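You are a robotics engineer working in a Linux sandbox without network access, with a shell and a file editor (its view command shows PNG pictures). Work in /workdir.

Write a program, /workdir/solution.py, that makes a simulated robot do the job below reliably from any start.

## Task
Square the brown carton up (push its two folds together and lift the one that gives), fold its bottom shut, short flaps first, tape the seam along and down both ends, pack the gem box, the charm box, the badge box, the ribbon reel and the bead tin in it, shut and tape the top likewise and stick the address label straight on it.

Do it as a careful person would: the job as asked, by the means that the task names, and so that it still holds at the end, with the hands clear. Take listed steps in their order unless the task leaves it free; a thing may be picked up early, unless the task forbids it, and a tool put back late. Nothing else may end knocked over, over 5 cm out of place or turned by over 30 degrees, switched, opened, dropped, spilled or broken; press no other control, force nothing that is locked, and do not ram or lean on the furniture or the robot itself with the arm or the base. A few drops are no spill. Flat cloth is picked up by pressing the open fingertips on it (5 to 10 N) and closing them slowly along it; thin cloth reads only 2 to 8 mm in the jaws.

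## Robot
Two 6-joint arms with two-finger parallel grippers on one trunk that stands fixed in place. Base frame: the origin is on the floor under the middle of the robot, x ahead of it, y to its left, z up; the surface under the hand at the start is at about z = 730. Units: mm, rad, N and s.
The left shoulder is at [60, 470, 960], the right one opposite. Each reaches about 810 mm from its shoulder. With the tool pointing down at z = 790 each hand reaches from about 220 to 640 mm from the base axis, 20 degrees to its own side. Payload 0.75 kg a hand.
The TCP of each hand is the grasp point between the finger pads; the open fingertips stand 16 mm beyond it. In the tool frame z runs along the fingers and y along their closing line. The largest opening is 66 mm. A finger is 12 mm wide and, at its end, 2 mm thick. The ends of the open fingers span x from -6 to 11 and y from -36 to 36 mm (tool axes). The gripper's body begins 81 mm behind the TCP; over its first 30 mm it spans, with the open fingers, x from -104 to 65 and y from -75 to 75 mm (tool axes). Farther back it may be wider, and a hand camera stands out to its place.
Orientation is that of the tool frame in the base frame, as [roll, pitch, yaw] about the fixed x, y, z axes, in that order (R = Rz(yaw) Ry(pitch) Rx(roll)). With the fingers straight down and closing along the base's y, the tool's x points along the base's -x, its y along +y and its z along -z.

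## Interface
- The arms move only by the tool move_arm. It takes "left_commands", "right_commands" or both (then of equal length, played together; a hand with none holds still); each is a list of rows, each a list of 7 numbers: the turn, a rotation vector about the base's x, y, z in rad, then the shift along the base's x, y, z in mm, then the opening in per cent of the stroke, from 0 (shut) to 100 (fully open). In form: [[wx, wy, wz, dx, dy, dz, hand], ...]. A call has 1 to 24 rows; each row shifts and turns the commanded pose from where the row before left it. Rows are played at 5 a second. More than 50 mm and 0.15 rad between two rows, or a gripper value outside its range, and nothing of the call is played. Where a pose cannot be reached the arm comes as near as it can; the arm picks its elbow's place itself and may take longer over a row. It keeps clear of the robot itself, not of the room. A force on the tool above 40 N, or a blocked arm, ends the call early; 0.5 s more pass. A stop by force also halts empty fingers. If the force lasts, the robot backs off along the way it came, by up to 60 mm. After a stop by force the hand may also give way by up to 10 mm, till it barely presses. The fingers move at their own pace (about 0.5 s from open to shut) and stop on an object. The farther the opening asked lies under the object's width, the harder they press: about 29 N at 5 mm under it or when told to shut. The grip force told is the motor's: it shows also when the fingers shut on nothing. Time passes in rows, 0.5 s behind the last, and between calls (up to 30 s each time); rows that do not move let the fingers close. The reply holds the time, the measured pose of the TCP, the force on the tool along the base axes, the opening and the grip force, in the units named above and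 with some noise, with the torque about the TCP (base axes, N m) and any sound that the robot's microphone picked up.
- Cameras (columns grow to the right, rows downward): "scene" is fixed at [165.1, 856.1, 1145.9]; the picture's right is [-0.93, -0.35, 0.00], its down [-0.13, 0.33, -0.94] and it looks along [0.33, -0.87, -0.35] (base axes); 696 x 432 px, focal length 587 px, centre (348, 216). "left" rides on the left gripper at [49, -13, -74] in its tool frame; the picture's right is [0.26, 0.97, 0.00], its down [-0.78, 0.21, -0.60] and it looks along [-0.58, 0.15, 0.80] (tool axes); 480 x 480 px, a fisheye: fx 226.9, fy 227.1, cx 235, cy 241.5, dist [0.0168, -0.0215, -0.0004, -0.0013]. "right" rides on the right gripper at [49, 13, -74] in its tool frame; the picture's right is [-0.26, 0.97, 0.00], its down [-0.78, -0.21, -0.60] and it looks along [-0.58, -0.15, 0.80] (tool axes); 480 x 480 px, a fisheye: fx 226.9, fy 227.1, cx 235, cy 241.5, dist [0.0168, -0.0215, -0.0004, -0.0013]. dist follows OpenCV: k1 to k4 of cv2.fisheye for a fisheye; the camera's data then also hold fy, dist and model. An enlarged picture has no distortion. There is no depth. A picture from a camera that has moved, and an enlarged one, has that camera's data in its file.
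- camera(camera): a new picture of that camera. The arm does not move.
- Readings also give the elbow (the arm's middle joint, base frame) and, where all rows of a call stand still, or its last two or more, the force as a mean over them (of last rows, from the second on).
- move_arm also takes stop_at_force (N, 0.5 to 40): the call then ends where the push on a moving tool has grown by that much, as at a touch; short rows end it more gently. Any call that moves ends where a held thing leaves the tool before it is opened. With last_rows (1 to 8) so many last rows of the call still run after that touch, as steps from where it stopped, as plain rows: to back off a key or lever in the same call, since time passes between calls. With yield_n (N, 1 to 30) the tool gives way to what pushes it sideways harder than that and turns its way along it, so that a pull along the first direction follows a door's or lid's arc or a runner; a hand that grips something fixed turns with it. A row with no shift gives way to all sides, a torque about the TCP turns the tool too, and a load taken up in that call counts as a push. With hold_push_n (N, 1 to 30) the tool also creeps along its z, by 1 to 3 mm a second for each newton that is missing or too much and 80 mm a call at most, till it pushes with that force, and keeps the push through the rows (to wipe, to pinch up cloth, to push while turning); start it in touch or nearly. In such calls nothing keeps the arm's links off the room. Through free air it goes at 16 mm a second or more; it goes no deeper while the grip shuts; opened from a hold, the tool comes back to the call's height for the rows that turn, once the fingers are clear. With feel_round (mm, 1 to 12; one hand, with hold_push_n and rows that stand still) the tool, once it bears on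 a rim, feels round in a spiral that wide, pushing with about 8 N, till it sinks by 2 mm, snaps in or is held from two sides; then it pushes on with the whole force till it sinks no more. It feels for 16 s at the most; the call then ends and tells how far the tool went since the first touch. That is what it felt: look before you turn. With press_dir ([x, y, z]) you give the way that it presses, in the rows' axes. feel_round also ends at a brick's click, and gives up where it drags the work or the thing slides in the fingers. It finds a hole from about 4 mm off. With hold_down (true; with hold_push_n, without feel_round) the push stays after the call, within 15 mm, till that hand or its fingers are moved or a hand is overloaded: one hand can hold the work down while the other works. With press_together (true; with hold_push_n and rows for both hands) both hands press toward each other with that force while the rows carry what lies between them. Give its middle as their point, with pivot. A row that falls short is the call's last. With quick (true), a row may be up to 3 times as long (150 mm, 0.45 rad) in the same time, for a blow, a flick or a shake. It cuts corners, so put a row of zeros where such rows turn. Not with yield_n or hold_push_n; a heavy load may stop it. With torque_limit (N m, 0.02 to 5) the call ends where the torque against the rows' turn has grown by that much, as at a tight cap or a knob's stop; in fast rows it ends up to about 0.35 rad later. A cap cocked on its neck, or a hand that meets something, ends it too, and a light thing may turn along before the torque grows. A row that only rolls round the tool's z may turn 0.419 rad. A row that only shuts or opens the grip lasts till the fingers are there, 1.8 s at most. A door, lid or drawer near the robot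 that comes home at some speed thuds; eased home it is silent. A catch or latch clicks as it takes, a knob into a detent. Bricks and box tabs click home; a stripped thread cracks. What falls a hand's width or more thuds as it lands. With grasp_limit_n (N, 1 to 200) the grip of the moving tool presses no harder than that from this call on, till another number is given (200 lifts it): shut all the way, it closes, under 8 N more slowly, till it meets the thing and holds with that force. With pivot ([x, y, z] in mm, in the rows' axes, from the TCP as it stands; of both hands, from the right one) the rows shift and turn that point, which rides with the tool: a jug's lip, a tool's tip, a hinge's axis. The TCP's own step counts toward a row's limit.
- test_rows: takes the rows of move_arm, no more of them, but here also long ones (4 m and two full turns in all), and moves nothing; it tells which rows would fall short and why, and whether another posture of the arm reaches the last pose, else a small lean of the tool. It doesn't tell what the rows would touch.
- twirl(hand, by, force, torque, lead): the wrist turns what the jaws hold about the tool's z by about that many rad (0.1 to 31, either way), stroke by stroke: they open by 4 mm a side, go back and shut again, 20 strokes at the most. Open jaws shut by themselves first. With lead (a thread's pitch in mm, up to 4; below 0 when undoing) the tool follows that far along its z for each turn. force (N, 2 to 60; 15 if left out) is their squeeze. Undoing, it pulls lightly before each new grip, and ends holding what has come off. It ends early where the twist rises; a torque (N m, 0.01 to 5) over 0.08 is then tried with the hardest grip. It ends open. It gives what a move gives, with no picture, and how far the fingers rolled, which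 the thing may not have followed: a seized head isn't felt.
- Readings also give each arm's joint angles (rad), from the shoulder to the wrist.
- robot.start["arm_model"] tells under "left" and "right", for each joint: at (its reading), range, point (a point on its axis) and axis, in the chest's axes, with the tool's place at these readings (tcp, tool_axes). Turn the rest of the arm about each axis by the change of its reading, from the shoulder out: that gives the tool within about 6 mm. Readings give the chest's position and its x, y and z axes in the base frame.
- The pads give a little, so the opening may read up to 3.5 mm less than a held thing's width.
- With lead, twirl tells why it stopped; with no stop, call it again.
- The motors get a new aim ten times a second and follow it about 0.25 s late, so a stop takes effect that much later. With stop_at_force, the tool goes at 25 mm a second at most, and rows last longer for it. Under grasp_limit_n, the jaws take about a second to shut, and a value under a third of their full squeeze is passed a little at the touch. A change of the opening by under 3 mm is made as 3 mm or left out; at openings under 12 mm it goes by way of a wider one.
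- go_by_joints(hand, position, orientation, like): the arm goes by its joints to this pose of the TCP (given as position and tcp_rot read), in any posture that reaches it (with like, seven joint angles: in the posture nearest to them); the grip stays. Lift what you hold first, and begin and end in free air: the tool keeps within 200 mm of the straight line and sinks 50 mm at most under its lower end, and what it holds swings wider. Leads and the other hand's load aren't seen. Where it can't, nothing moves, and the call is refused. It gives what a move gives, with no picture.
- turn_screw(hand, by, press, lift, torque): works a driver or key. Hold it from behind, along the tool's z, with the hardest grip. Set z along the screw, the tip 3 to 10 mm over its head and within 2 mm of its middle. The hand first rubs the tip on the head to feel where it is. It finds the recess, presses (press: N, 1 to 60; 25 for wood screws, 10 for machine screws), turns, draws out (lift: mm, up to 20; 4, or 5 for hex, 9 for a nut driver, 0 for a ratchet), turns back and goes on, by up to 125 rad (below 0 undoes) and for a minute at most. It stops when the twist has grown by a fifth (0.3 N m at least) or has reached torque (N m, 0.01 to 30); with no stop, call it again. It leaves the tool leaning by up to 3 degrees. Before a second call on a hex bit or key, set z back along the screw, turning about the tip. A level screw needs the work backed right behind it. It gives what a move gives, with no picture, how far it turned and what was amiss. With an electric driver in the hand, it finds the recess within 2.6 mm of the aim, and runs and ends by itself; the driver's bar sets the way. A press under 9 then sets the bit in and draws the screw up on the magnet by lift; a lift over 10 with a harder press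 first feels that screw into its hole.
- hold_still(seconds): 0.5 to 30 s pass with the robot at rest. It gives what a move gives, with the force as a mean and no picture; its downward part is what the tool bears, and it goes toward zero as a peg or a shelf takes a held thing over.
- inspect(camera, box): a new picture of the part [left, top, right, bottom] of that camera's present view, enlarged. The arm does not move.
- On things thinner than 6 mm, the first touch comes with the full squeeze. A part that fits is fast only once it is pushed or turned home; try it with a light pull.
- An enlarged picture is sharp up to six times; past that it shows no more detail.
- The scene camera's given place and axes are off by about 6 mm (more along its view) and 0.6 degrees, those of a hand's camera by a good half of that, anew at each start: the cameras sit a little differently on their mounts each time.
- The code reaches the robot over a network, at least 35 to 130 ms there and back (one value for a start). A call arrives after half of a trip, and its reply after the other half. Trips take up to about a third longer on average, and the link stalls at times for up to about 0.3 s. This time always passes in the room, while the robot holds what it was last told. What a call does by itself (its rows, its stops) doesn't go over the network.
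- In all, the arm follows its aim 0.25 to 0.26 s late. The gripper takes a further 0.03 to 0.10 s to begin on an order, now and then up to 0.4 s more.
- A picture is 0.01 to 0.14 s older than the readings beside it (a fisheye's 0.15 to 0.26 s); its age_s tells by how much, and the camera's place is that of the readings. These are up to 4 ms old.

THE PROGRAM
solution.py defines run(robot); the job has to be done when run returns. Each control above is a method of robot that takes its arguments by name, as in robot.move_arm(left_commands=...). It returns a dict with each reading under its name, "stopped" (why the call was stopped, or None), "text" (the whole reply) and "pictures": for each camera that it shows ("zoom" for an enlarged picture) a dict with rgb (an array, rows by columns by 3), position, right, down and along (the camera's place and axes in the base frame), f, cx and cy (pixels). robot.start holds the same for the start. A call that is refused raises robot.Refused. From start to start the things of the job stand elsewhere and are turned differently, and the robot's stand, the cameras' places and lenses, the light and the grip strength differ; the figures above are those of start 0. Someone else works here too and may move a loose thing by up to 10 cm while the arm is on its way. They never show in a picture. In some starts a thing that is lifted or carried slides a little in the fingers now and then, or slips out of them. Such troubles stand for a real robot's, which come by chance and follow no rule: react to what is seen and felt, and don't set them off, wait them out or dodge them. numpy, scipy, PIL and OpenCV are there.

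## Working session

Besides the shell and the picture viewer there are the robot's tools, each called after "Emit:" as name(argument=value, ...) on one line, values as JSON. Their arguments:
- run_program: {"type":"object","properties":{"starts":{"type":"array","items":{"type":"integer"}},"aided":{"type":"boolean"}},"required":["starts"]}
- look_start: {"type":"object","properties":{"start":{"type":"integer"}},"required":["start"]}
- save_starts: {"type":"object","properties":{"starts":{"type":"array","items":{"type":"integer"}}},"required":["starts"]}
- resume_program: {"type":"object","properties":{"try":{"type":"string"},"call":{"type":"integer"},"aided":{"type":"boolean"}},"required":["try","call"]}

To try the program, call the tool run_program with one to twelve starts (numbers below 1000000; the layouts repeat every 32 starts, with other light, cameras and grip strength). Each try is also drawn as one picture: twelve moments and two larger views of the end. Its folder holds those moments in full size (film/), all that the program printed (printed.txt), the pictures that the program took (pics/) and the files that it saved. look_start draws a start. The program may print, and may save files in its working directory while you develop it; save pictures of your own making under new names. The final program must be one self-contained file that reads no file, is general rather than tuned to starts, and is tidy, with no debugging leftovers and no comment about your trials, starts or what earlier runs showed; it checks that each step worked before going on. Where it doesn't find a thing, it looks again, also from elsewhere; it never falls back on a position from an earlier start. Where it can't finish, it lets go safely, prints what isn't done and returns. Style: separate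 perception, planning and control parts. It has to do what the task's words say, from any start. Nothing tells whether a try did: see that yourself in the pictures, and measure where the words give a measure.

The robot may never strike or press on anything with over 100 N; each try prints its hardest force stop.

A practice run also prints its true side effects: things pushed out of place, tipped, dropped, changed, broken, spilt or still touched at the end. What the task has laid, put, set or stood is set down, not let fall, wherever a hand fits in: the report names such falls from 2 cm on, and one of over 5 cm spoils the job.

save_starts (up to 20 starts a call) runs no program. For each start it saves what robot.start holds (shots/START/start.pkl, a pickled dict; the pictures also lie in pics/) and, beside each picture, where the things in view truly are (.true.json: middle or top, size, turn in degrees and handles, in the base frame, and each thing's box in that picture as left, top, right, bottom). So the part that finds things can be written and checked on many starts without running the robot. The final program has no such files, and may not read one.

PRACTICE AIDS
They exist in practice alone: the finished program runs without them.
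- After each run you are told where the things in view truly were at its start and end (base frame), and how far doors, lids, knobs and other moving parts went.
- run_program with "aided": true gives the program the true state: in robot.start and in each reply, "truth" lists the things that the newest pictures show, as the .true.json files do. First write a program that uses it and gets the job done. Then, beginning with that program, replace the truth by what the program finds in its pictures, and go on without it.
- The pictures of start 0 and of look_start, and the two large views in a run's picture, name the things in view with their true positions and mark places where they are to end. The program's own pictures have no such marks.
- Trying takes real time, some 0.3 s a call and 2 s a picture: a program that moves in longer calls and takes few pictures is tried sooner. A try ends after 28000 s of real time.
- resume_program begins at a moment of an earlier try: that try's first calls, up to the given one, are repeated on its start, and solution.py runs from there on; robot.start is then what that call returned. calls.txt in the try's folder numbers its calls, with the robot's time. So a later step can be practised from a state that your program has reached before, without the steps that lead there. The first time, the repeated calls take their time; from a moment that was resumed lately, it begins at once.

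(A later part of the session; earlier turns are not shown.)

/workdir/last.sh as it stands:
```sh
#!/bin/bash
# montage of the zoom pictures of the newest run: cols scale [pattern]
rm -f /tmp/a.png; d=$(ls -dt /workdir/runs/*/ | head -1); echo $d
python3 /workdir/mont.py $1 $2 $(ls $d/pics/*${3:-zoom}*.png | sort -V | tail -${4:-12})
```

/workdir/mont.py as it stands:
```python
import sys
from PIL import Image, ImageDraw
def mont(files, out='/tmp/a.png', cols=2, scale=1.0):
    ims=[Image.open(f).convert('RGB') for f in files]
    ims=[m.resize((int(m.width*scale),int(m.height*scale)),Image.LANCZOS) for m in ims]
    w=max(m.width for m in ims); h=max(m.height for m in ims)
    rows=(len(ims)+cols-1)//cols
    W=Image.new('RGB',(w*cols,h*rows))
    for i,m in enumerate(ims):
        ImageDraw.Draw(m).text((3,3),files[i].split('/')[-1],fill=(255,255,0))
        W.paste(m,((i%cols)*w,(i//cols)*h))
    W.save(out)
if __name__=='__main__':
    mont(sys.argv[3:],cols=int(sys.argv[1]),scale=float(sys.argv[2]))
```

Emit:
run_program(starts=[1], aided=true)

```text
start 1: the program ran to its end; ended at 23 s after 18 calls; force stops 0; side effects: oc carton back is still touched; oc carton left is still touched; picture: runs/015_start1/film.png
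truly, at the start (base frame, mm): brown carton middle [460.0, 80.0, 732.0], turned -90.0 degrees; gem box middle [380.0, 421.0, 744.0], turned -55.0 degrees; brown carton inside top [420.0, 80.0, 808.0], turned -90.0 degrees; charm box middle [486.0, 463.0, 745.0], turned 130.0 degrees; badge box middle [359.0, 238.0, 742.0], turned -20.0 degrees; ribbon reel middle [455.0, 284.0, 744.0], turned 162.0 degrees; bead tin middle [622.0, 427.0, 743.0], turned 68.0 degrees; address label middle [515.0, -440.0, 805.0], turned -90.0 degrees; brown carton back bottom flap middle [376.0, -70.0, 741.0], turned to 0.0 degrees (shut 90.0, open 0.0); brown carton back wall middle [460.0, -70.0, 741.0], turned to 178.0 degrees (shut 90.0, open 0.0); brown carton front bottom flap middle [376.0, 80.0, 732.0], turned to 0.0 degrees (shut 90.0, open 0.0); brown carton left bottom flap middle [380.0, 115.0, 738.0], turned to 0.0 degrees (shut 90.0, open 0.0); brown carton left wall middle [460.0, 115.0, 738.0], turned to 2.0 degrees (shut 90.0, open 0.0); brown carton back top flap middle [544.0, -70.0, 741.0], turned to 0.0 degrees (shut 90.0, open 0.0); brown carton front top flap middle [544.0, 80.0, 732.0], turned to 0.0 degrees (shut 90.0, open 0.0); brown carton left top flap middle [540.0, 115.0, 738.0], turned to 0.0 degrees (shut 90.0, open 0.0)
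truly, at the end (base frame, mm): brown carton middle [483.0, 59.0, 732.0], turned -94.0 degrees; gem box middle [380.0, 421.0, 744.0], turned -55.0 degrees; brown carton inside top [444.0, 61.0, 808.0], turned -94.0 degrees; charm box middle [486.0, 463.0, 745.0], turned 130.0 degrees; badge box middle [359.0, 238.0, 742.0], turned -20.0 degrees; ribbon reel middle [455.0, 284.0, 744.0], turned 162.0 degrees; bead tin middle [622.0, 427.0, 743.0], turned 68.0 degrees; address label middle [515.0, -440.0, 805.0], turned -90.0 degrees; brown carton left wall middle [486.0, 94.0, 738.0], turned to 2.0 degrees (shut 90.0, open 0.0); brown carton back wall middle [472.0, -91.0, 741.0], turned to 178.0 degrees (shut 90.0, open 0.0); brown carton front bottom flap middle [399.0, 65.0, 732.0], turned to 0.1 degrees (shut 90.0, open 0.0); brown carton front top flap middle [567.0, 52.0, 732.0], turned to 0.1 degrees (shut 90.0, open 0.0); brown carton left bottom flap middle [406.0, 99.0, 738.0], turned to 0.0 degrees (shut 90.0, open 0.0); brown carton left top flap middle [565.0, 88.0, 738.0], turned to 0.0 degrees (shut 90.0, open 0.0); brown carton back bottom flap middle [388.0, -85.0, 741.0], turned to 0.0 degrees (shut 90.0, open 0.0); brown carton back top flap middle [556.0, -97.0, 741.0], turned to 0.0 degrees (shut 90.0, open 0.0)
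truly, parts that move: brown carton back bottom flap turns from 90 (shut) to 0 (open) degrees: 0 at the start, 0 to 0 on the way, 0 at the end; brown carton back wall turns from 90 (shut) to 0 (open) degrees: 178 at the start, 178 to 178 on the way, 178 at the end; brown carton front bottom flap turns from 90 (shut) to 0 (open) degrees: 0 at the start, 0 to 0.1 on the way, 0.1 at the end; brown carton left bottom flap turns from 90 (shut) to 0 (open) degrees: 0 at the start, 0 to 0 on the way, 0 at the end; brown carton left wall turns from 90 (shut) to 0 (open) degrees: 2 at the start, 2 to 2 on the way, 2 at the end; brown carton back top flap turns from 90 (shut) to 0 (open) degrees: 0 at the start, 0 to 0 on the way, 0 at the end; brown carton front top flap turns from 90 (shut) to 0 (open) degrees: 0 at the start, 0 to 0.1 on the way, 0.1 at the end; brown carton left top flap turns from 90 (shut) to 0 (open) degrees: 0 at the start, 0 to 0 on the way, 0 at the end
touch[4] l [453.8 214.6 741.5] err [-1.2  0.8  3.7] 0.4deg F [-10.5   6.5  10.7] w 41.0
touch[4] r [ 460.3 -198.1  746.5] err [ 5.3  7.1 10. ] 1.9deg F [-6.6  0.6 11.8] w 39.8
725.0790680490103 730.3908749272763
down[5] l [453.9 214.5 741.8] err [-1.1  0.6 -0.1] 0.4deg F [ 6.2 -2.9 -5.6] w 40.0
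down[5] r [ 454.8 -205.5  749.9] err [-0.2 -0.4 -0.7] 0.3deg F [ 7.7  4.3 -7. ] w 40.0
in[6] l [456.2 204.  741.8] err [ 1.2  6.2 -0.1] 0.3deg F [-9.   6.8  6.1] w 40.1
in[6] r [ 454.5 -193.2  748.9] err [-0.5 -2.1 -1.7] 0.3deg F [-8.  -3.9  3.5] w 40.0
[array([456.2, 192.2, 728.9]), array([ 454.4, -180.1,  737.4])]
p6[7] l [455.  188.  741.5] err [ 0.  -9.8 -0.4] 0.3deg F [-8.6  6.4  3.8] w 40.0
p6[7] r [ 450.6 -182.1  753.8] err [-4.4  9.   3.2] 1.6deg F [-0.4 -0.9 -6.4] w 40.0
  truth[8]: brown carton [459.  69. 732.] yaw -90.0 tilt 0; LW=2 BW=178 LBF=0 LTF=0 BBF=0 BTF=0 FBF=0
p8[9] l [455.  162.1 743. ] err [  0.  -35.8   1.1] 0.6deg F [-9.   6.4  3.2] w 40.0
p8[9] r [ 453.7 -155.5  761.6] err [-1.3 35.6 11. ] 0.4deg F [-8.2 -5.4  2.7] w 40.0
  truth[10]: brown carton [460.  43. 732.] yaw -90.0 tilt 0; BW=178 LW=2 BBF=0 BTF=0 LBF=0 LTF=0 FBF=0 FTF=0
p10[11] l [459.8 136.5 746.9] err [  4.8 -61.4   5. ] 0.7deg F [-7.5  9.7  4.4] w 40.0
p10[11] r [ 453.1 -126.6  757.9] err [-1.9 64.5  7.3] 0.6deg F [-8.5 -6.2  3.1] w 40.0
  truth[12]: brown carton [461.  25. 732.] yaw -90.0 tilt 0; BW=178 BBF=0 LW=2 BTF=0 LTF=0 LBF=0 FTF=0 FBF=0
p12[13] l [458.7  99.1 749.4] err [  3.7 -98.7   7.5] 1.3deg F [-9.2  8.5  4.3] w 40.0
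p12[13] r [452.8 -93.1 753.7] err [-2.2 98.   3. ] 0.9deg F [-7.7 -6.8  4.2] w 40.0
  truth[14]: brown carton [462.   9. 732.] yaw -89.0 tilt 0; BW=178 LW=2 BBF=0 LBF=0 LTF=0 BTF=0 FBF=0 FTF=0
p15[15] l [458.1  52.3 752.2] err [   3.1 -145.5   10.3] 2.2deg F [-10.5  11.3   3. ] w 40.0
p15[15] r [458.1 -51.5 751.2] err [  3.1 139.6   0.6] 1.8deg F [ -7.8 -10.1   7.8] w 40.0
  truth[16]: brown carton [467.  28. 732.] yaw -91.0 tilt 0; LW=2 LBF=0 BW=178 FBF=0 LTF=0 FTF=0 BBF=0 BTF=0
p18[17] l [476.2  28.2 753.1] err [  21.2 -169.6   11.2] 2.1deg F [-10.8  17.6   2.6] w 40.0
p18[17] r [470.8 -18.  750.8] err [ 15.8 173.1   0.2] 3.2deg F [-11.7 -18.9  12.3] w 40.0
  truth[18]: brown carton [483.  59. 732.] yaw -94.0 tilt 0; LW=2 BW=178 FBF=0 FTF=0 LBF=0 LTF=0 BBF=0 BTF=0
```

```bash
cd /workdir; ./last.sh 3 0.6 2>&1 | tail -1; head -12 $(ls -dt runs/*/ | head -1)printed.txt
```

```text
ValueError: max() iterable argument is empty
touch[4] l [453.8 214.6 741.5] err [-1.2  0.8  3.7] 0.4deg F [-10.5   6.5  10.7] w 41.0
touch[4] r [ 460.3 -198.1  746.5] err [ 5.3  7.1 10. ] 1.9deg F [-6.6  0.6 11.8] w 39.8
725.0790680490103 730.3908749272763
down[5] l [453.9 214.5 741.8] err [-1.1  0.6 -0.1] 0.4deg F [ 6.2 -2.9 -5.6] w 40.0
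down[5] r [ 454.8 -205.5  749.9] err [-0.2 -0.4 -0.7] 0.3deg F [ 7.7  4.3 -7. ] w 40.0
in[6] l [456.2 204.  741.8] err [ 1.2  6.2 -0.1] 0.3deg F [-9.   6.8  6.1] w 40.1
in[6] r [ 454.5 -193.2  748.9] err [-0.5 -2.1 -1.7] 0.3deg F [-8.  -3.9  3.5] w 40.0
[array([456.2, 192.2, 728.9]), array([ 454.4, -180.1,  737.4])]
p6[7] l [455.  188.  741.5] err [ 0.  -9.8 -0.4] 0.3deg F [-8.6  6.4  3.8] w 40.0
p6[7] r [ 450.6 -182.1  753.8] err [-4.4  9.   3.2] 1.6deg F [-0.4 -0.9 -6.4] w 40.0
  truth[8]: brown carton [459.  69. 732.] yaw -90.0 tilt 0; LW=2 BW=178 LBF=0 LTF=0 BBF=0 BTF=0 FBF=0
p8[9] l [455.  162.1 743. ] err [  0.  -35.8   1.1] 0.6deg F [-9.   6.4  3.2] w 40.0
```

```bash
cd /workdir; ls; ls dev
```

```text
__pycache__
dev
last.sh
mont.py
pics
runs
shots
solution.py
start0
tab.py
cam.py
ctl0.py
e1.py
e2.py
e3.py
e4.py
e_cal.py
kin.py
log.py
mk.sh
sfm.py
t1.py
t2.py
t3.py
t4.py
t5.py
t6.py
t7.py
t_kin.py
util.py
```

```bash
cd /workdir/dev; cat kin.py cam.py ctl0.py log.py
```

```text
import math
import time

import cv2
import numpy as np
from scipy import ndimage
from scipy.optimize import least_squares
from scipy.spatial.transform import Rotation, Slerp

# ---------------------------------------------------------------- geometry
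TABLE = 730.0
UP = np.array([0.0, 0.0, 1.0])
SIDE = {'left': 1.0, 'right': -1.0}


def vec(*a):
    return np.array(a, float)


def unit(a):
    a = np.asarray(a, float)
    return a / max(np.linalg.norm(a), 1e-12)


def rot(axis, deg):
    return Rotation.from_rotvec(unit(axis) * math.radians(deg)).as_matrix()


def rx(deg):
    return rot((1, 0, 0), deg)


def ry(deg):
    return rot((0, 1, 0), deg)


def rz(deg):
    return rot((0, 0, 1), deg)


def rotvec(R):
    return Rotation.from_matrix(R).as_rotvec()


def pose(R=None, p=(0, 0, 0)):
    T = np.eye(4)
    if R is not None:
        T[:3, :3] = R
    T[:3, 3] = p
    return T


def shift(x, y=None, z=None):
    return pose(None, x if y is None else (x, y, z))


def inv(T):
    return pose(T[:3, :3].T, -T[:3, :3].T @ T[:3, 3])


def apply(T, pts):
    return np.asarray(pts, float) @ T[:3, :3].T + T[:3, 3]


def frame(z, y):
    """Tool axes with the fingers along z and the closing line as near y as may be."""
    z = unit(z)
    x = unit(np.cross(y, z))
    return np.column_stack([x, np.cross(z, x), z])


def blend(A, B, s):
    R = Rotation.from_rotvec(s * rotvec(B[:3, :3] @ A[:3, :3].T)).as_matrix() @ A[:3, :3]
    return pose(R, A[:3, 3] + s * (B[:3, 3] - A[:3, 3]))


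def gap(A, B):
    """Distance in mm and angle in rad between two poses."""
    return np.linalg.norm(A[:3, 3] - B[:3, 3]), np.linalg.norm(rotvec(A[:3, :3] @ B[:3, :3].T))


def wrap(deg, period=360.0):
    return (deg + period / 2) % period - period / 2


def heading(v):
    return math.degrees(math.atan2(v[1], v[0]))


DOWN = frame((0, 0, -1), (0, 1, 0))

# ---------------------------------------------------------------- arm model
UPPER, FORE, HAND_LEN, BEND = 305.9, 300.0, 200.0, 0.1974
LOW = vec(-3.05, -1.81, 0.035, -3.05, -1.83, -3.05)
HIGH = vec(3.05, 1.22, 3.10, 3.05, 2.19, 3.05)


def shoulder(side):
    return vec(60.0, 470.0 * SIDE[side], 960.0)


def chain(side, q):
    """Tool pose, and the points and axes of the six joints."""
    s = -SIDE[side]
    d = math.degrees
    R1 = rz(d(s * q[0]))
    R2 = R1 @ ry(d(q[1]))
    R3 = R2 @ ry(d(q[2]))
    R4 = R3 @ rz(d(s * q[3]))
    R5 = R4 @ ry(d(q[4]))
    R6 = R5 @ rz(d(s * q[5]))
    top = shoulder(side)
    elbow = top + R2 @ vec(math.sin(BEND), 0, math.cos(BEND)) * UPPER
    wrist = elbow + R3[:, 2] * FORE
    points = np.array([top, top, elbow, wrist, wrist, wrist])
    axes = np.array([s * UP, R1[:, 1], R1[:, 1], s * R3[:, 2], R4[:, 1], s * R5[:, 2]])
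    return pose(R6, wrist + R6[:, 2] * HAND_LEN), points, axes


def joints_for(side, T, near=None):
    """Joint angles for a tool pose (elbow up, wrist nearest to `near`); None out of reach."""
    s = -SIDE[side]
    w = T[:3, 3] - T[:3, 2] * HAND_LEN - shoulder(side)
    reach = np.linalg.norm(w)
    if not 120 < reach < UPPER + FORE:
        return None
    inner = math.acos((UPPER ** 2 + reach ** 2 - FORE ** 2) / (2 * UPPER * reach))
    knee = math.pi - math.acos((UPPER ** 2 + FORE ** 2 - reach ** 2) / (2 * UPPER * FORE))
    turn = math.atan2(w[1], w[0])
    q1 = math.atan2(math.hypot(w[0], w[1]), w[2]) - inner - BEND
    q2 = knee + BEND
    M = (rz(math.degrees(turn)) @ ry(math.degrees(q1 + q2))).T @ T[:3, :3]
    options = []
    for sign in (1, -1):
        a = math.atan2(sign * M[1, 2], sign * M[0, 2])
        c = math.atan2(sign * M[2, 1], -sign * M[2, 0])
        options.append(vec(s * turn, q1, q2, s * a, sign * math.acos(np.clip(M[2, 2], -1, 1)), s * c))
    if near is None:
        return options[0]
    return min(options, key=lambda q: np.abs(np.angle(np.exp(1j * (q - near))))[3:].sum())

# ---------------------------------------------------------------- cameras
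class View:
    """A picture with its camera: projects points and casts rays."""

    def __init__(self, pic, T=None):
        self.pic = pic
        self.rgb = np.ascontiguousarray(pic['rgb'])
        self.h, self.w = self.rgb.shape[:2]
        self.f = vec(pic['f'], pic.get('fy', pic['f']))
        self.c = vec(pic['cx'], pic['cy'])
        self.dist = np.asarray(pic['dist'], float) if pic.get('model') == 'fisheye' else None
        if T is None:
            u, _, vt = np.linalg.svd(np.column_stack([pic['right'], pic['down'], pic['along']]))
            T = pose(u @ vt, pic['position'])
        self.T = T

    def moved(self, T):
        return View(self.pic, T)

    @property
    def eye(self):
        return self.T[:3, 3]

    def _bent(self, t):
        k, t2 = self.dist, t * t
        return t * (1 + t2 * (k[0] + t2 * (k[1] + t2 * (k[2] + t2 * k[3]))))

    def pixel_of(self, p):
        """Pixels of points given in the camera's own axes."""
        if self.dist is None:
            return p[..., :2] / np.maximum(p[..., 2:], 1e-3) * self.f + self.c - 0.5
        r = np.maximum(np.hypot(p[..., 0], p[..., 1]), 1e-9)
        t = np.minimum(np.arctan2(r, p[..., 2]), 1.45)
        return p[..., :2] * (self._bent(t) / r)[..., None] * self.f + self.c - 0.5

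    def project(self, pts):
        return self.pixel_of((np.asarray(pts, float) - self.eye) @ self.T[:3, :3])

    def own_rays(self, px):
        m = (np.asarray(px, float) + 0.5 - self.c) / self.f
        if self.dist is None:
            d = np.concatenate([m, np.ones_like(m[..., :1])], -1)
            return d / np.linalg.norm(d, axis=-1, keepdims=True)
        r = np.maximum(np.linalg.norm(m, axis=-1), 1e-9)
        grid = np.linspace(0, 1.45, 300)
        t = np.interp(r, self._bent(grid), grid)
        return np.concatenate([m * (np.sin(t) / r)[..., None], np.cos(t)[..., None]], -1)

    def rays(self, px):
        return self.own_rays(px) @ self.T[:3, :3].T

    def on_plane(self, px, point, normal=UP):
        d = self.rays(px)
        point = vec(0, 0, point) if np.isscalar(point) else point
        return self.eye + d * (((point - self.eye) @ normal) / (d @ normal))[..., None]

class Rig:
    def __init__(self, robot):
        self.robot = robot
        self.r = robot.start
        self.off = {s: np.zeros(6) for s in SIDE}
        self.mount = {s: np.eye(4) for s in SIDE}
        self.cmd = {s: self.read(s) for s in SIDE}
        self.qc = {s: self.q(s) for s in SIDE}
        self.aim = {s: self.q(s) for s in SIDE}
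        self.bias = {s: np.zeros(6) for s in SIDE}
        self.push = {s: np.zeros(3) for s in SIDE}
        self.way = {s: np.zeros(6) for s in SIDE}
        self.grip = {s: min(100.0, self.r[s + '_width'] / 0.66) for s in SIDE}
        self.play_ = vec(4, 12, 6, 2.5, 2.5, 4.5) * 1e-3

    def read(self, s):
        return pose(Rotation.from_euler('xyz', self.r[s + '_tcp_rot']).as_matrix(), self.r[s + '_position'])

    def q(self, s):
        told = np.delete(self.r[s + '_joint angles'], 2)
        q = joints_for(s, self.read(s), told)
        return told if q is None or np.abs(q - told).max() > 0.03 else q

    def at(self, s):
        return chain(s, self.q(s) + self.off[s])[0]

    def goal(self, s):
        return chain(s, self.aim[s] + self.off[s])[0]

    def width(self, s):
        return self.r[s + '_width']

    def force(self, s):
        return np.array(self.r[s + '_force'])

    def send(self, Q, **opts):
        """Q: side -> list of commanded joint angles, one for each row"""
        total = len(next(iter(Q.values())))
        for a in range(0, total, 24):
            args, P = {}, {}
            for s in Q:
                P[s] = [self.cmd[s]] + [chain(s, q)[0] for q in Q[s][a:a + 24]]
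                args[s + '_commands'] = [[*map(float, rotvec(B[:3, :3] @ A[:3, :3].T)), *map(float, B[:3, 3] - A[:3, 3]), float(self.grip[s])]
                                         for A, B in zip(P[s], P[s][1:])]
            self.r = r = self.robot.move_arm(**args, **opts)
            for s in Q:
                self.cmd[s] = P[s][-1]; self.qc[s] = Q[s][a:a + 24][-1]
            if r['stopped'] or 'out of reach' in r['text']:
                print('STOP', r['stopped'], [l for l in r['text'].split('\n') if 'reach' in l])
                for s in Q:
                    pts = np.array([T[:3, 3] for T in P[s]]); m = self.read(s)[:3, 3]
                    c = [blend(A, B, t) for A, B in zip(P[s], P[s][1:]) for t in np.linspace(0, 1, 21)]
                    self.cmd[s] = min(c, key=lambda T: np.dot(gap(T, self.read(s)), (1, 30)))
                    self.qc[s] = joints_for(s, self.cmd[s], self.q(s)); self.aim[s] = self.q(s)
                    self.way[s][:] = 0; self.push[s] = np.zeros(3)
                return False
        return True

    def move(self, left=None, right=None, grip=None, step=35.0, turn=0.11, push=None, **opts):
        self.grip.update(grip or {})
        paths = {s: p if isinstance(p, list) else [p] for s, p in (('left', left), ('right', right)) if p is not None}
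        dense = {s: [self.goal(s)] for s in paths}
        for k in range(len(next(iter(paths.values())))):
            n = max(max(d / step, a / turn) for d, a in (gap(dense[s][-1], paths[s][k]) for s in paths))
            n = max(1, math.ceil(n))
            for s in paths:
                A = dense[s][-1]
                dense[s] += [blend(A, paths[s][k], (i + 1) / n) for i in range(n)]
        Q = {}
        for s in paths:
            q = self.aim[s]; Q[s] = []
            f0 = self.push[s]; f1 = np.array((push or {}).get(s, (0, 0, 0)), float); self.push[s] = f1
            for i, T in enumerate(dense[s][1:]):
                f = f0 + (f1 - f0) * (i + 1) / (len(dense[s]) - 1)
                nq = joints_for(s, T, q + self.off[s])
                if nq is None: raise RuntimeError('out of reach %s %s' % (s, T[:3, 3]))
                nq = nq - self.off[s]
                if (nq < LOW).any() or (nq > HIGH).any() or np.abs(nq - q).max() > 1.0: print('LIMIT', s, np.round(q, 2), np.round(nq, 2))
                self.way[s] = np.clip(self.way[s] + (nq - q) / 0.002, -1, 1)
                q = nq
                Q[s].append(q + self.bias[s] + self.way[s] * self.play_ + self.lean(s, q, f))
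            self.aim[s] = q
        return self.send(Q, **opts)

    def settle(self, *sides, tol=1.0, tries=3):
        for _ in range(tries):
            Q = {}
            for s in sides:
                d, a = gap(self.at(s), self.goal(s))
                if d > tol or a > 0.012 * tol:
                    e = self.aim[s] - self.q(s)
                    self.bias[s] = self.qc[s] - self.q(s) - self.way[s] * self.play_ - self.lean(s, self.aim[s], self.push[s])
                    self.way[s] = np.where(np.abs(e) > 0.001, np.sign(e), self.way[s])
                    Q[s] = [self.aim[s] + self.bias[s] + self.way[s] * self.play_ + self.lean(s, self.aim[s], self.push[s])] * 2
            if not Q: break
            self.send(Q)

    def hand(self, **grip):
        self.grip.update(grip)
        self.send({s: [self.qc[s]] * 3 for s in grip})

    def fly(self, s, T, like=None):
        q = joints_for(s, T, self.aim[s] + self.off[s] if like is None else like) - self.off[s]
        C = chain(s, q)[0]
        self.r = self.robot.go_by_joints(hand=s, position=[*map(float, C[:3, 3])], orientation=[*map(float, Rotation.from_matrix(C[:3, :3]).as_euler('xyz'))], like=[*map(float, np.insert(q, 2, 0))])
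        self.way[s] = np.sign(q - self.aim[s]); self.cmd[s] = C; self.qc[s] = q; self.aim[s] = q.copy(); self.bias[s] = np.zeros(6); self.push[s] = np.zeros(3)
        return self.r

    def lean(self, s, q, f):
        T, pts, ax = chain(s, q)
        tau = np.einsum('ij,ij->i', ax, np.cross((T[:3, 3] - pts) / 1000, f))
        w = (pts[3] - pts[1]) / 1000; e = (pts[3] - pts[2]) / 1000; h = (T[:3, 3] - pts[3]) / 1000
        u = np.cross(ax[1], UP)
        sag = vec(0, -0.040 * (w + 0.3 * h) @ u, -0.030 * (e + 0.3 * h) @ u, 0, 0, 0)
        return tau / vec(60, 300, 250, 40, 50, 10) + sag

    def rows(self, s, poses):
        P = [self.goal(s)] + poses
        return [[*map(float, rotvec(B[:3, :3] @ A[:3, :3].T)), *map(float, B[:3, 3] - A[:3, 3]), float(self.grip[s])] for A, B in zip(P, P[1:])]

    def adopt(self, s, push=(0, 0, 0)):
        """Take the measured pose as the aim, where the commanded pose is not known."""
        self.aim[s] = self.q(s); self.push[s] = np.array(push, float); self.way[s] = np.zeros(6)
        self.qc[s] = self.aim[s] + self.bias[s] + self.lean(s, self.aim[s], self.push[s]); self.cmd[s] = chain(s, self.qc[s])[0]

    def raw(self, left=None, right=None, **opts):
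        args = {s + '_commands': [[*map(float, (r if len(r) == 6 else (0, 0, 0, *r))), float(self.grip[s])] for r in R] for s, R in (('left', left), ('right', right)) if R is not None}
        self.r = self.robot.move_arm(**args, **opts)
        extra = [l for l in self.r['text'].split('\n') if not l.startswith(('left_', 'right_', 't:', 'chest')) and 'joints allow' not in l]
        if extra: print('   >', extra)
        return self.r

import pickle as _pk
class _Log:
    """Development only: records every call."""
    def __init__(self, robot):
        self._r = robot; self.Refused = robot.Refused; self.start = robot.start; self.n = 0
        self._f = open('log.pkl', 'wb'); self._put('start', {}, robot.start); self.last = robot.start
    def _put(self, name, kw, r):
        d = {k: v for k, v in r.items() if k != 'pictures'}
        d['pictures'] = {c: {k: v for k, v in p.items() if k != 'rgb'} for c, p in r.get('pictures', {}).items()}
        _pk.dump((self.n, name, kw, d), self._f); self._f.flush()
    def __getattr__(self, name):
        f = getattr(self._r, name)
        def g(**kw):
            r = f(**kw); self.n += 1; self._put(name, kw, r); self.last = r
            for l in r['text'].split('\n'):
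                if any(w in l for w in ('sound', 'heard', 'microphone')): print('   [%d]' % self.n, l)
            return r
        return g

np.set_printoptions(precision=1, suppress=True, linewidth=200)
_OFF = {0: ([-0.8,-0.5,0.1,1.1,0.5,0.7],[-0.1,0.1,-0.5,1.2,-1.2,-3.1]), 1: ([-1.5, 0.2, 0.3, 5.5, -0.8, 1.8], [0.5, 1.3, -0.6, -3.0, 1.2, 0.1])}
def _keep(g, name, extra=None):
    d = {k: v for k, v in g.__dict__.items() if k not in ('robot', 'r')}
    _pk.dump((d, extra, g.robot.n), open('state_%s.pkl' % name, 'wb')); print('KEPT', name, 'after own call', g.robot.n, 't', g.r['t'])
def _load(g, run, name):
    d, extra, n = _pk.load(open('/workdir/runs/%s/state_%s.pkl' % (run, name), 'rb')); g.__dict__.update(d); return extra
def _truth(g, cam='scene', show=True, only=('carton',)):
    r = g.robot.camera(camera=cam)
    T = {t['name']: t for t in r.get('truth', [])}
    if show:
        out = []
        for n, t in T.items():
            if not any(o in n for o in only) or 'inside' in n: continue
            if 'now' in t: out.append('%s=%.0f' % (''.join(w[0] for w in n.split()[2:]).upper(), t['now']))
            else: out.append('%s %s yaw %s tilt %s;' % (n, np.array(t.get('centre', t.get('top'))), t.get('yaw'), t.get('tilt')))
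        print('  truth[%d]:' % g.robot.n, ' '.join(out))
    return T
def _st(g, tag, *sides):
    for s in sides or SIDE:
        print('%s[%d] %s' % (tag, g.robot.n, s[0]), g.at(s)[:3, 3], 'err', g.at(s)[:3, 3] - g.goal(s)[:3, 3], '%.1fdeg' % math.degrees(gap(g.at(s), g.goal(s))[1]), 'F', g.force(s), 'w', g.width(s))
def _zoom(g, centre, radius, cam='scene'):
    p = g.robot.start['pictures'].get('scene') if cam == 'scene' else None
    if p is None and cam == 'scene':
        if not hasattr(g.robot, 'scene_'): pass
        p = g.robot.__dict__.get('scene_') or g.robot.camera(camera='scene')['pictures']['scene']; g.robot.__dict__['scene_'] = p
    v = View(p); c = v.project(np.array(centre, float)); h = radius * v.f[0] / np.linalg.norm(v.eye - centre); w = h * 696 / 432
    box = [max(0, int(c[0] - w)), max(0, int(c[1] - h)), min(696, int(c[0] + w)), min(432, int(c[1] + h))]
    return g.robot.inspect(camera='scene', box=box)
def _start(robot, n=1):
    g = Rig(_Log(robot))
    for s, o in zip(SIDE, _OFF[n]): g.off[s] = np.radians(o)
    return g
```

View /workdir/start0/pics/000_scene.png

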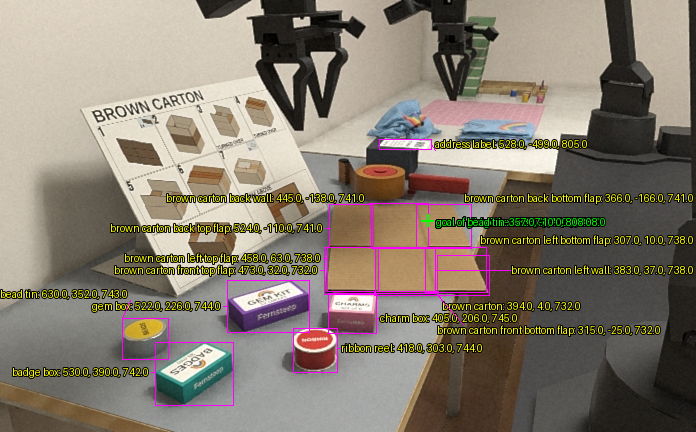

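```bash
cd /workdir/dev; cat e3.py; echo ------; cat e4.py; echo ------; cat e2.py; echo -----; cat util.py; cat ../last.sh ../mont.py
```

```text
def tipat(R,tip,local=(0,0,16)): return pose(R,np.array(tip)-R@np.array(local))
def run(robot):
    g=_start(robot)
    s,c=math.sin,math.cos; rad=math.radians
    L=lambda y,z,t=19: tipat(frame((0,-s(rad(t)),-c(rad(t))),(-1,0,0)),(455,y,z),(7,0,16))
    R=lambda y,z,t=25: tipat(frame((0,s(rad(t)),-c(rad(t))),(1,0,0)),(455,y,z),(7,0,16))
    g.fly('left',L(202,860)); g.fly('right',R(-192,860))
    g.move(L(202,750),R(-192,750),grip={'left':60,'right':60})
    g.move(L(202,725),R(-192,725),step=10); _st(g,'touch')
    zl,zr=[apply(g.at(k),(-4,0,16))[2] for k in SIDE]; print(zl,zr)
    zl+=4.0; zr+=8.7
    g.move(L(202,zl),R(-192,zr)); g.settle('right'); _st(g,'down')
    g.move(L(186,zl),R(-178,zr),step=4); _st(g,'in'); print([apply(g.at(k),(7,0,16)) for k in SIDE])
    Z=(0,0,0)
    g.raw([Z]*6,[(0,0,3)]*6,hold_push_n=6,press_together=True); _st(g,'p6'); _truth(g)
    for f in (8,10,12,15,18):
        g.raw([Z]*8,[Z]*8,hold_push_n=f,press_together=True); _st(g,'p%d'%f); T=_truth(g)
        if T['brown carton left wall']['now']>3.5: break
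    else: return
    g.raw([Z]*8,[(0,0.5,3)]*8,hold_push_n=f,press_together=True); _st(g,'p'); _truth(g)
    g.raw([Z]*8,[(0,1,3)]*8,hold_push_n=2,press_together=True); _st(g,'p2'); T=_truth(g)
    _zoom(g,(460,50,780),200)
    g.adopt('left'); g.adopt('right')
    a0=T['brown carton left wall']['now']; pr=apply(g.goal('right'),(7,0,16)); pl=apply(g.goal('left'),(-4,0,16))
    arc=lambda a: vec(0,-150*c(rad(a)),150*s(rad(a)))
    for a1,a2 in ((a0,60),(60,90),(90,100)):
        A=np.linspace(a1,a2,8)[1:]
        g.move([tipat(L(0,0,19+21*min(1,(a-a0)/50))[:3,:3],pl,(-4,0,16)) for a in A],[R(*(pr+arc(a)-arc(a0)-(0,0,(a-a0)/12))[1:],25) for a in A]); _st(g,'arc%d'%a2); _truth(g)
        _zoom(g,(460,50,780),200)
    _keep(g,'squared')
    g.move(right=shift(0,-60,20)@g.goal('right'),step=10); _truth(g)
    g.robot.hold_still(seconds=10); _truth(g)
    _zoom(g,(460,50,780),200)
------

def run(robot):
    g=_start(robot,0); out=[]
    eye=robot.start['pictures']['scene']['position']
    c=vec(470,150,1030); d=unit(c-eye); z=unit(-UP-(-UP@d)*d); side=np.cross(d,z)
    g.fly('right',pose(DOWN,(350,-400,1000)))
    for y,grip in ((d,0),(-side,0),(-side,100)):
        T=pose(frame(z,y),c+z*70)
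        q=joints_for('left',T); print(q)
        g.fly('left',T); g.hand(left=grip); g.settle('left')
        r=_zoom(g,c,110); out.append((r['pictures']['zoom'],g.at('left')))
        r=_zoom(g,c+z*50,45); out.append((r['pictures']['zoom'],g.at('left')))
    _pk.dump(out,open('hand.pkl','wb'))
------

def tipat(R,tip,local=(0,0,16)): return pose(R,np.array(tip)-R@np.array(local))
def run(robot):
    g=_start(robot)
    s,c=math.sin,math.cos; rad=math.radians
    RL=frame((0,-s(rad(35)),-c(rad(35))),(-1,0,0)); RR=frame((0,s(rad(15)),-c(rad(15))),(1,0,0))
    L=lambda y,z: tipat(RL,(460,y,z),(-6,0,16)); R=lambda y,z: tipat(RR,(460,y,z),(-6,0,16))
    print(g.fly('left',L(208,860))['text'][-400:]); g.fly('right',R(-202,860))
    def jq(tag): print(tag,[np.round((g.qc[s]-g.q(s))*1000) for s in SIDE],[g.way[s] for s in SIDE])
    jq('fly'); _st(g,'fly')
    g.move(L(208,750),R(-202,750),grip={'left':60,'right':60}); jq('mv'); _st(g,'above')
    for i in range(3): g.settle('left','right',tries=1); jq('set'); _st(g,'above')
    g.move(L(208,720),R(-202,720),step=10); _st(g,'touch'); print([apply(g.at(s),(-6,0,16)) for s in SIDE])
    zl=apply(g.at('left'),(-6,0,16))[2]+1; zr=apply(g.at('right'),(-6,0,16))[2]+1
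    g.move(L(208,zl),R(-202,zr)); _st(g,'down')
    g.move(L(192,zl),R(-190,zr),step=4); _st(g,'in'); _truth(g)
    for a0,a1 in ((2,15),(15,45),(45,75),(75,92)):
        A=np.linspace(a0,a1,8)[1:]
        g.move([L(192,zl)]*7,[R(-186+150*(1-c(rad(a))),zr+150*s(rad(a))-5) for a in A]); _st(g,'arc%d'%a1); _truth(g)
        _zoom(g,(460,50,780),200)
    _keep(g,'squared')
    g.move(right=shift(0,-60,20)@g.goal('right')); _truth(g)
    g.robot.hold_still(seconds=10); _truth(g)
    _zoom(g,(460,50,780),200)
-----
import json,glob,pickle,os,sys
exec(open('/workdir/dev/kin.py').read()); exec(open('/workdir/dev/cam.py').read())
from PIL import Image
def loadpic(f):
    f=f[:-4] if f.endswith('.png') else f
    d=json.load(open(f+'.json')); d['rgb']=np.array(Image.open(f+'.png').convert('RGB')); return d
def truth(i):
    T={}
    for c in ('scene','left','right'):
        for t in json.load(open(f'/workdir/shots/{i}/pics/000_{c}.true.json'))['things']: T[t['name']]=t
    return T
def save(im,f='/tmp/a.png'): Image.fromarray(im).save(f)
def grid(ims,cols):
    h=max(m.shape[0] for m in ims); w=max(m.shape[1] for m in ims)
    W=np.zeros((h*((len(ims)+cols-1)//cols),w*cols,3),np.uint8)
    for i,m in enumerate(ims):
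        if m.ndim==2: m=np.dstack([m]*3)
        W[(i//cols)*h:(i//cols)*h+m.shape[0],(i%cols)*w:(i%cols)*w+m.shape[1]]=m
    return W
def poly(im,v,pts,col=(0,255,0),closed=True,s=1):
    pts=np.asarray(pts,float)
    if closed: pts=np.vstack([pts,pts[:1]])
    q=np.vstack([np.linspace(a,b,12) for a,b in zip(pts[:-1],pts[1:])])
    px=(v.project(q)+0.5)*s-0.5
    cv2.polylines(im,[np.round(px*16).astype(np.int32)],False,col,1,cv2.LINE_AA,4)
def readlog(d):
    L=[]
    with open(f'/workdir/runs/{d}/log.pkl','rb') as f:
        while True:
            try: L.append(pickle.load(f))
            except EOFError: break
    return L
def rpose(r,s): return pose(Rotation.from_euler('xyz',r[s+'_tcp_rot']).as_matrix(),r[s+'_position'])
def rq(r,s): return np.delete(r[s+'_joint angles'],2)
def torques(s,r):
    T,pts,ax=chain(s,rq(r,s)); F=np.array(r[s+'_force']); M=np.array(r[s+'_torque'])
    return np.array([a@(np.cross((T[:3,3]-p)/1000,F)+M) for p,a in zip(pts,ax)])
np.set_printoptions(precision=3,suppress=True,linewidth=200)
def picfiles(d):
    """call number -> picture file"""
    fs=sorted(f for f in glob.glob(f'/workdir/runs/{d}/pics/*.png') if not os.path.basename(f).startswith('000_'))
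    fs.sort(key=lambda f:int(os.path.basename(f).split('_')[0]))
    ns=[n for n,name,kw,r in readlog(d) if name in('camera','inspect')]
    return dict(zip(ns,fs[-len(ns):] if len(fs)>len(ns) else fs))
#!/bin/bash
# montage of the zoom pictures of the newest run: cols scale [pattern]
rm -f /tmp/a.png; d=$(ls -dt /workdir/runs/*/ | head -1); echo $d
python3 /workdir/mont.py $1 $2 $(ls $d/pics/*${3:-zoom}*.png | sort -V | tail -${4:-12})
import sys
from PIL import Image, ImageDraw
def mont(files, out='/tmp/a.png', cols=2, scale=1.0):
    ims=[Image.open(f).convert('RGB') for f in files]
    ims=[m.resize((int(m.width*scale),int(m.height*scale)),Image.LANCZOS) for m in ims]
    w=max(m.width for m in ims); h=max(m.height for m in ims)
    rows=(len(ims)+cols-1)//cols
    W=Image.new('RGB',(w*cols,h*rows))
    for i,m in enumerate(ims):
        ImageDraw.Draw(m).text((3,3),files[i].split('/')[-1],fill=(255,255,0))
        W.paste(m,((i%cols)*w,(i//cols)*h))
    W.save(out)
if __name__=='__main__':
    mont(sys.argv[3:],cols=int(sys.argv[1]),scale=float(sys.argv[2]))
```

```bash
cd /workdir; ls shots/1 shots/1/pics; python3 -c "
import json
d=json.load(open('shots/1/pics/000_scene.true.json'))
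for t in (d if isinstance(d,list) else d.get('things',d)): print(t)
"
```

```text
shots/1:
pics
start.pkl

shots/1/pics:
000_left.json
000_left.png
000_left.true.json
000_right.json
000_right.png
000_right.true.json
000_scene.json
000_scene.png
000_scene.true.json
{'name': 'brown carton', 'centre': [460.0, 80.0, 732.0], 'size': [220.0, 91.0, 4.0], 'yaw': -90.0, 'tilt': 0, 'foot_top_z': [730.0, 733.0], 'box': [345, 247, 375, 258]}
{'name': 'gem box', 'centre': [380.0, 421.0, 744.0], 'size': [100.0, 50.0, 28.0], 'yaw': -55.0, 'tilt': 0, 'foot_top_z': [730.0, 758.0], 'box': [336, 293, 362, 331]}
{'name': 'brown carton inside', 'top': [420.0, 80.0, 808.0], 'size': [208.0, 138.0], 'yaw': -90.0}
{'name': 'charm box', 'centre': [486.0, 463.0, 745.0], 'size': [60.0, 50.0, 30.0], 'yaw': 130.0, 'tilt': 0, 'foot_top_z': [730.0, 760.0], 'box': [293, 295, 316, 323]}
{'name': 'badge box', 'centre': [359.0, 238.0, 742.0], 'size': [75.0, 45.0, 25.0], 'yaw': -20.0, 'tilt': 0, 'foot_top_z': [730.0, 755.0], 'box': [370, 258, 401, 285]}
{'name': 'ribbon reel', 'centre': [455.0, 284.0, 744.0], 'size': [52.0, 52.0, 28.0], 'yaw': 162.0, 'tilt': 0, 'foot_top_z': [730.0, 758.0], 'box': [337, 260, 356, 280]}
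{'name': 'bead tin', 'centre': [622.0, 427.0, 743.0], 'size': [54.0, 54.0, 26.0], 'yaw': 68.0, 'tilt': 0, 'foot_top_z': [730.0, 756.0], 'box': [257, 274, 277, 294]}
{'name': 'address label', 'centre': [515.0, -440.0, 805.0], 'size': [76.0, 114.0, 0.0], 'yaw': -90.0, 'tilt': 0, 'foot_top_z': [804.0, 806.0], 'box': [404, 122, 437, 137]}
{'name': 'brown carton back bottom flap', 'centre': [376.0, -70.0, 741.0], 'handles': [[346.0, -106.0, 741.0]], 'moves': 'turns', 'axis': [0.0, -1.0, 0.0], 'pivot': [414.0, -70.0, 741.0], 'now': 0.0, 'shut_open': [90.0, 0.0], 'box': [395, 189, 442, 233]}
{'name': 'brown carton back wall', 'centre': [460.0, -70.0, 741.0], 'moves': 'turns', 'axis': [-1.0, 0.0, 0.0], 'pivot': [460.0, -180.0, 739.0], 'now': 178.0, 'shut_open': [90.0, 0.0], 'box': [367, 181, 421, 226]}
{'name': 'brown carton front bottom flap', 'centre': [376.0, 80.0, 732.0], 'handles': [[346.0, 116.0, 732.0]], 'moves': 'turns', 'axis': [0.0, 1.0, 0.0], 'pivot': [414.0, 80.0, 732.0], 'now': 0.0, 'shut_open': [90.0, 0.0], 'box': [375, 222, 426, 265]}
{'name': 'brown carton left bottom flap', 'centre': [380.0, 115.0, 738.0], 'handles': [[350.0, 91.0, 739.0]], 'moves': 'turns', 'axis': [0.0, -1.0, 0.03], 'pivot': [418.0, 115.0, 738.0], 'now': 0.0, 'shut_open': [90.0, 0.0], 'box': [374, 226, 416, 264]}
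{'name': 'brown carton left wall', 'centre': [460.0, 115.0, 738.0], 'moves': 'turns', 'axis': [-1.0, 0.0, 0.0], 'pivot': [460.0, 40.0, 739.0], 'now': 2.0, 'shut_open': [90.0, 0.0], 'box': [346, 218, 394, 256]}
{'name': 'brown carton back top flap', 'centre': [544.0, -70.0, 741.0], 'handles': [[574.0, -70.0, 741.0]], 'moves': 'turns', 'axis': [0.0, 1.0, 0.0], 'pivot': [506.0, -70.0, 741.0], 'now': 0.0, 'shut_open': [90.0, 0.0], 'box': [346, 177, 394, 217]}
{'name': 'brown carton front top flap', 'centre': [544.0, 80.0, 732.0], 'handles': [[574.0, 80.0, 732.0]], 'moves': 'turns', 'axis': [0.0, -1.0, 0.0], 'pivot': [506.0, 80.0, 732.0], 'now': 0.0, 'shut_open': [90.0, 0.0], 'box': [323, 211, 367, 247]}
{'name': 'brown carton left top flap', 'centre': [540.0, 115.0, 738.0], 'handles': [[570.0, 115.0, 738.0]], 'moves': 'turns', 'axis': [0.0, 1.0, -0.03], 'pivot': [502.0, 115.0, 738.0], 'now': 0.0, 'shut_open': [90.0, 0.0], 'box': [324, 211, 368, 247]}
```

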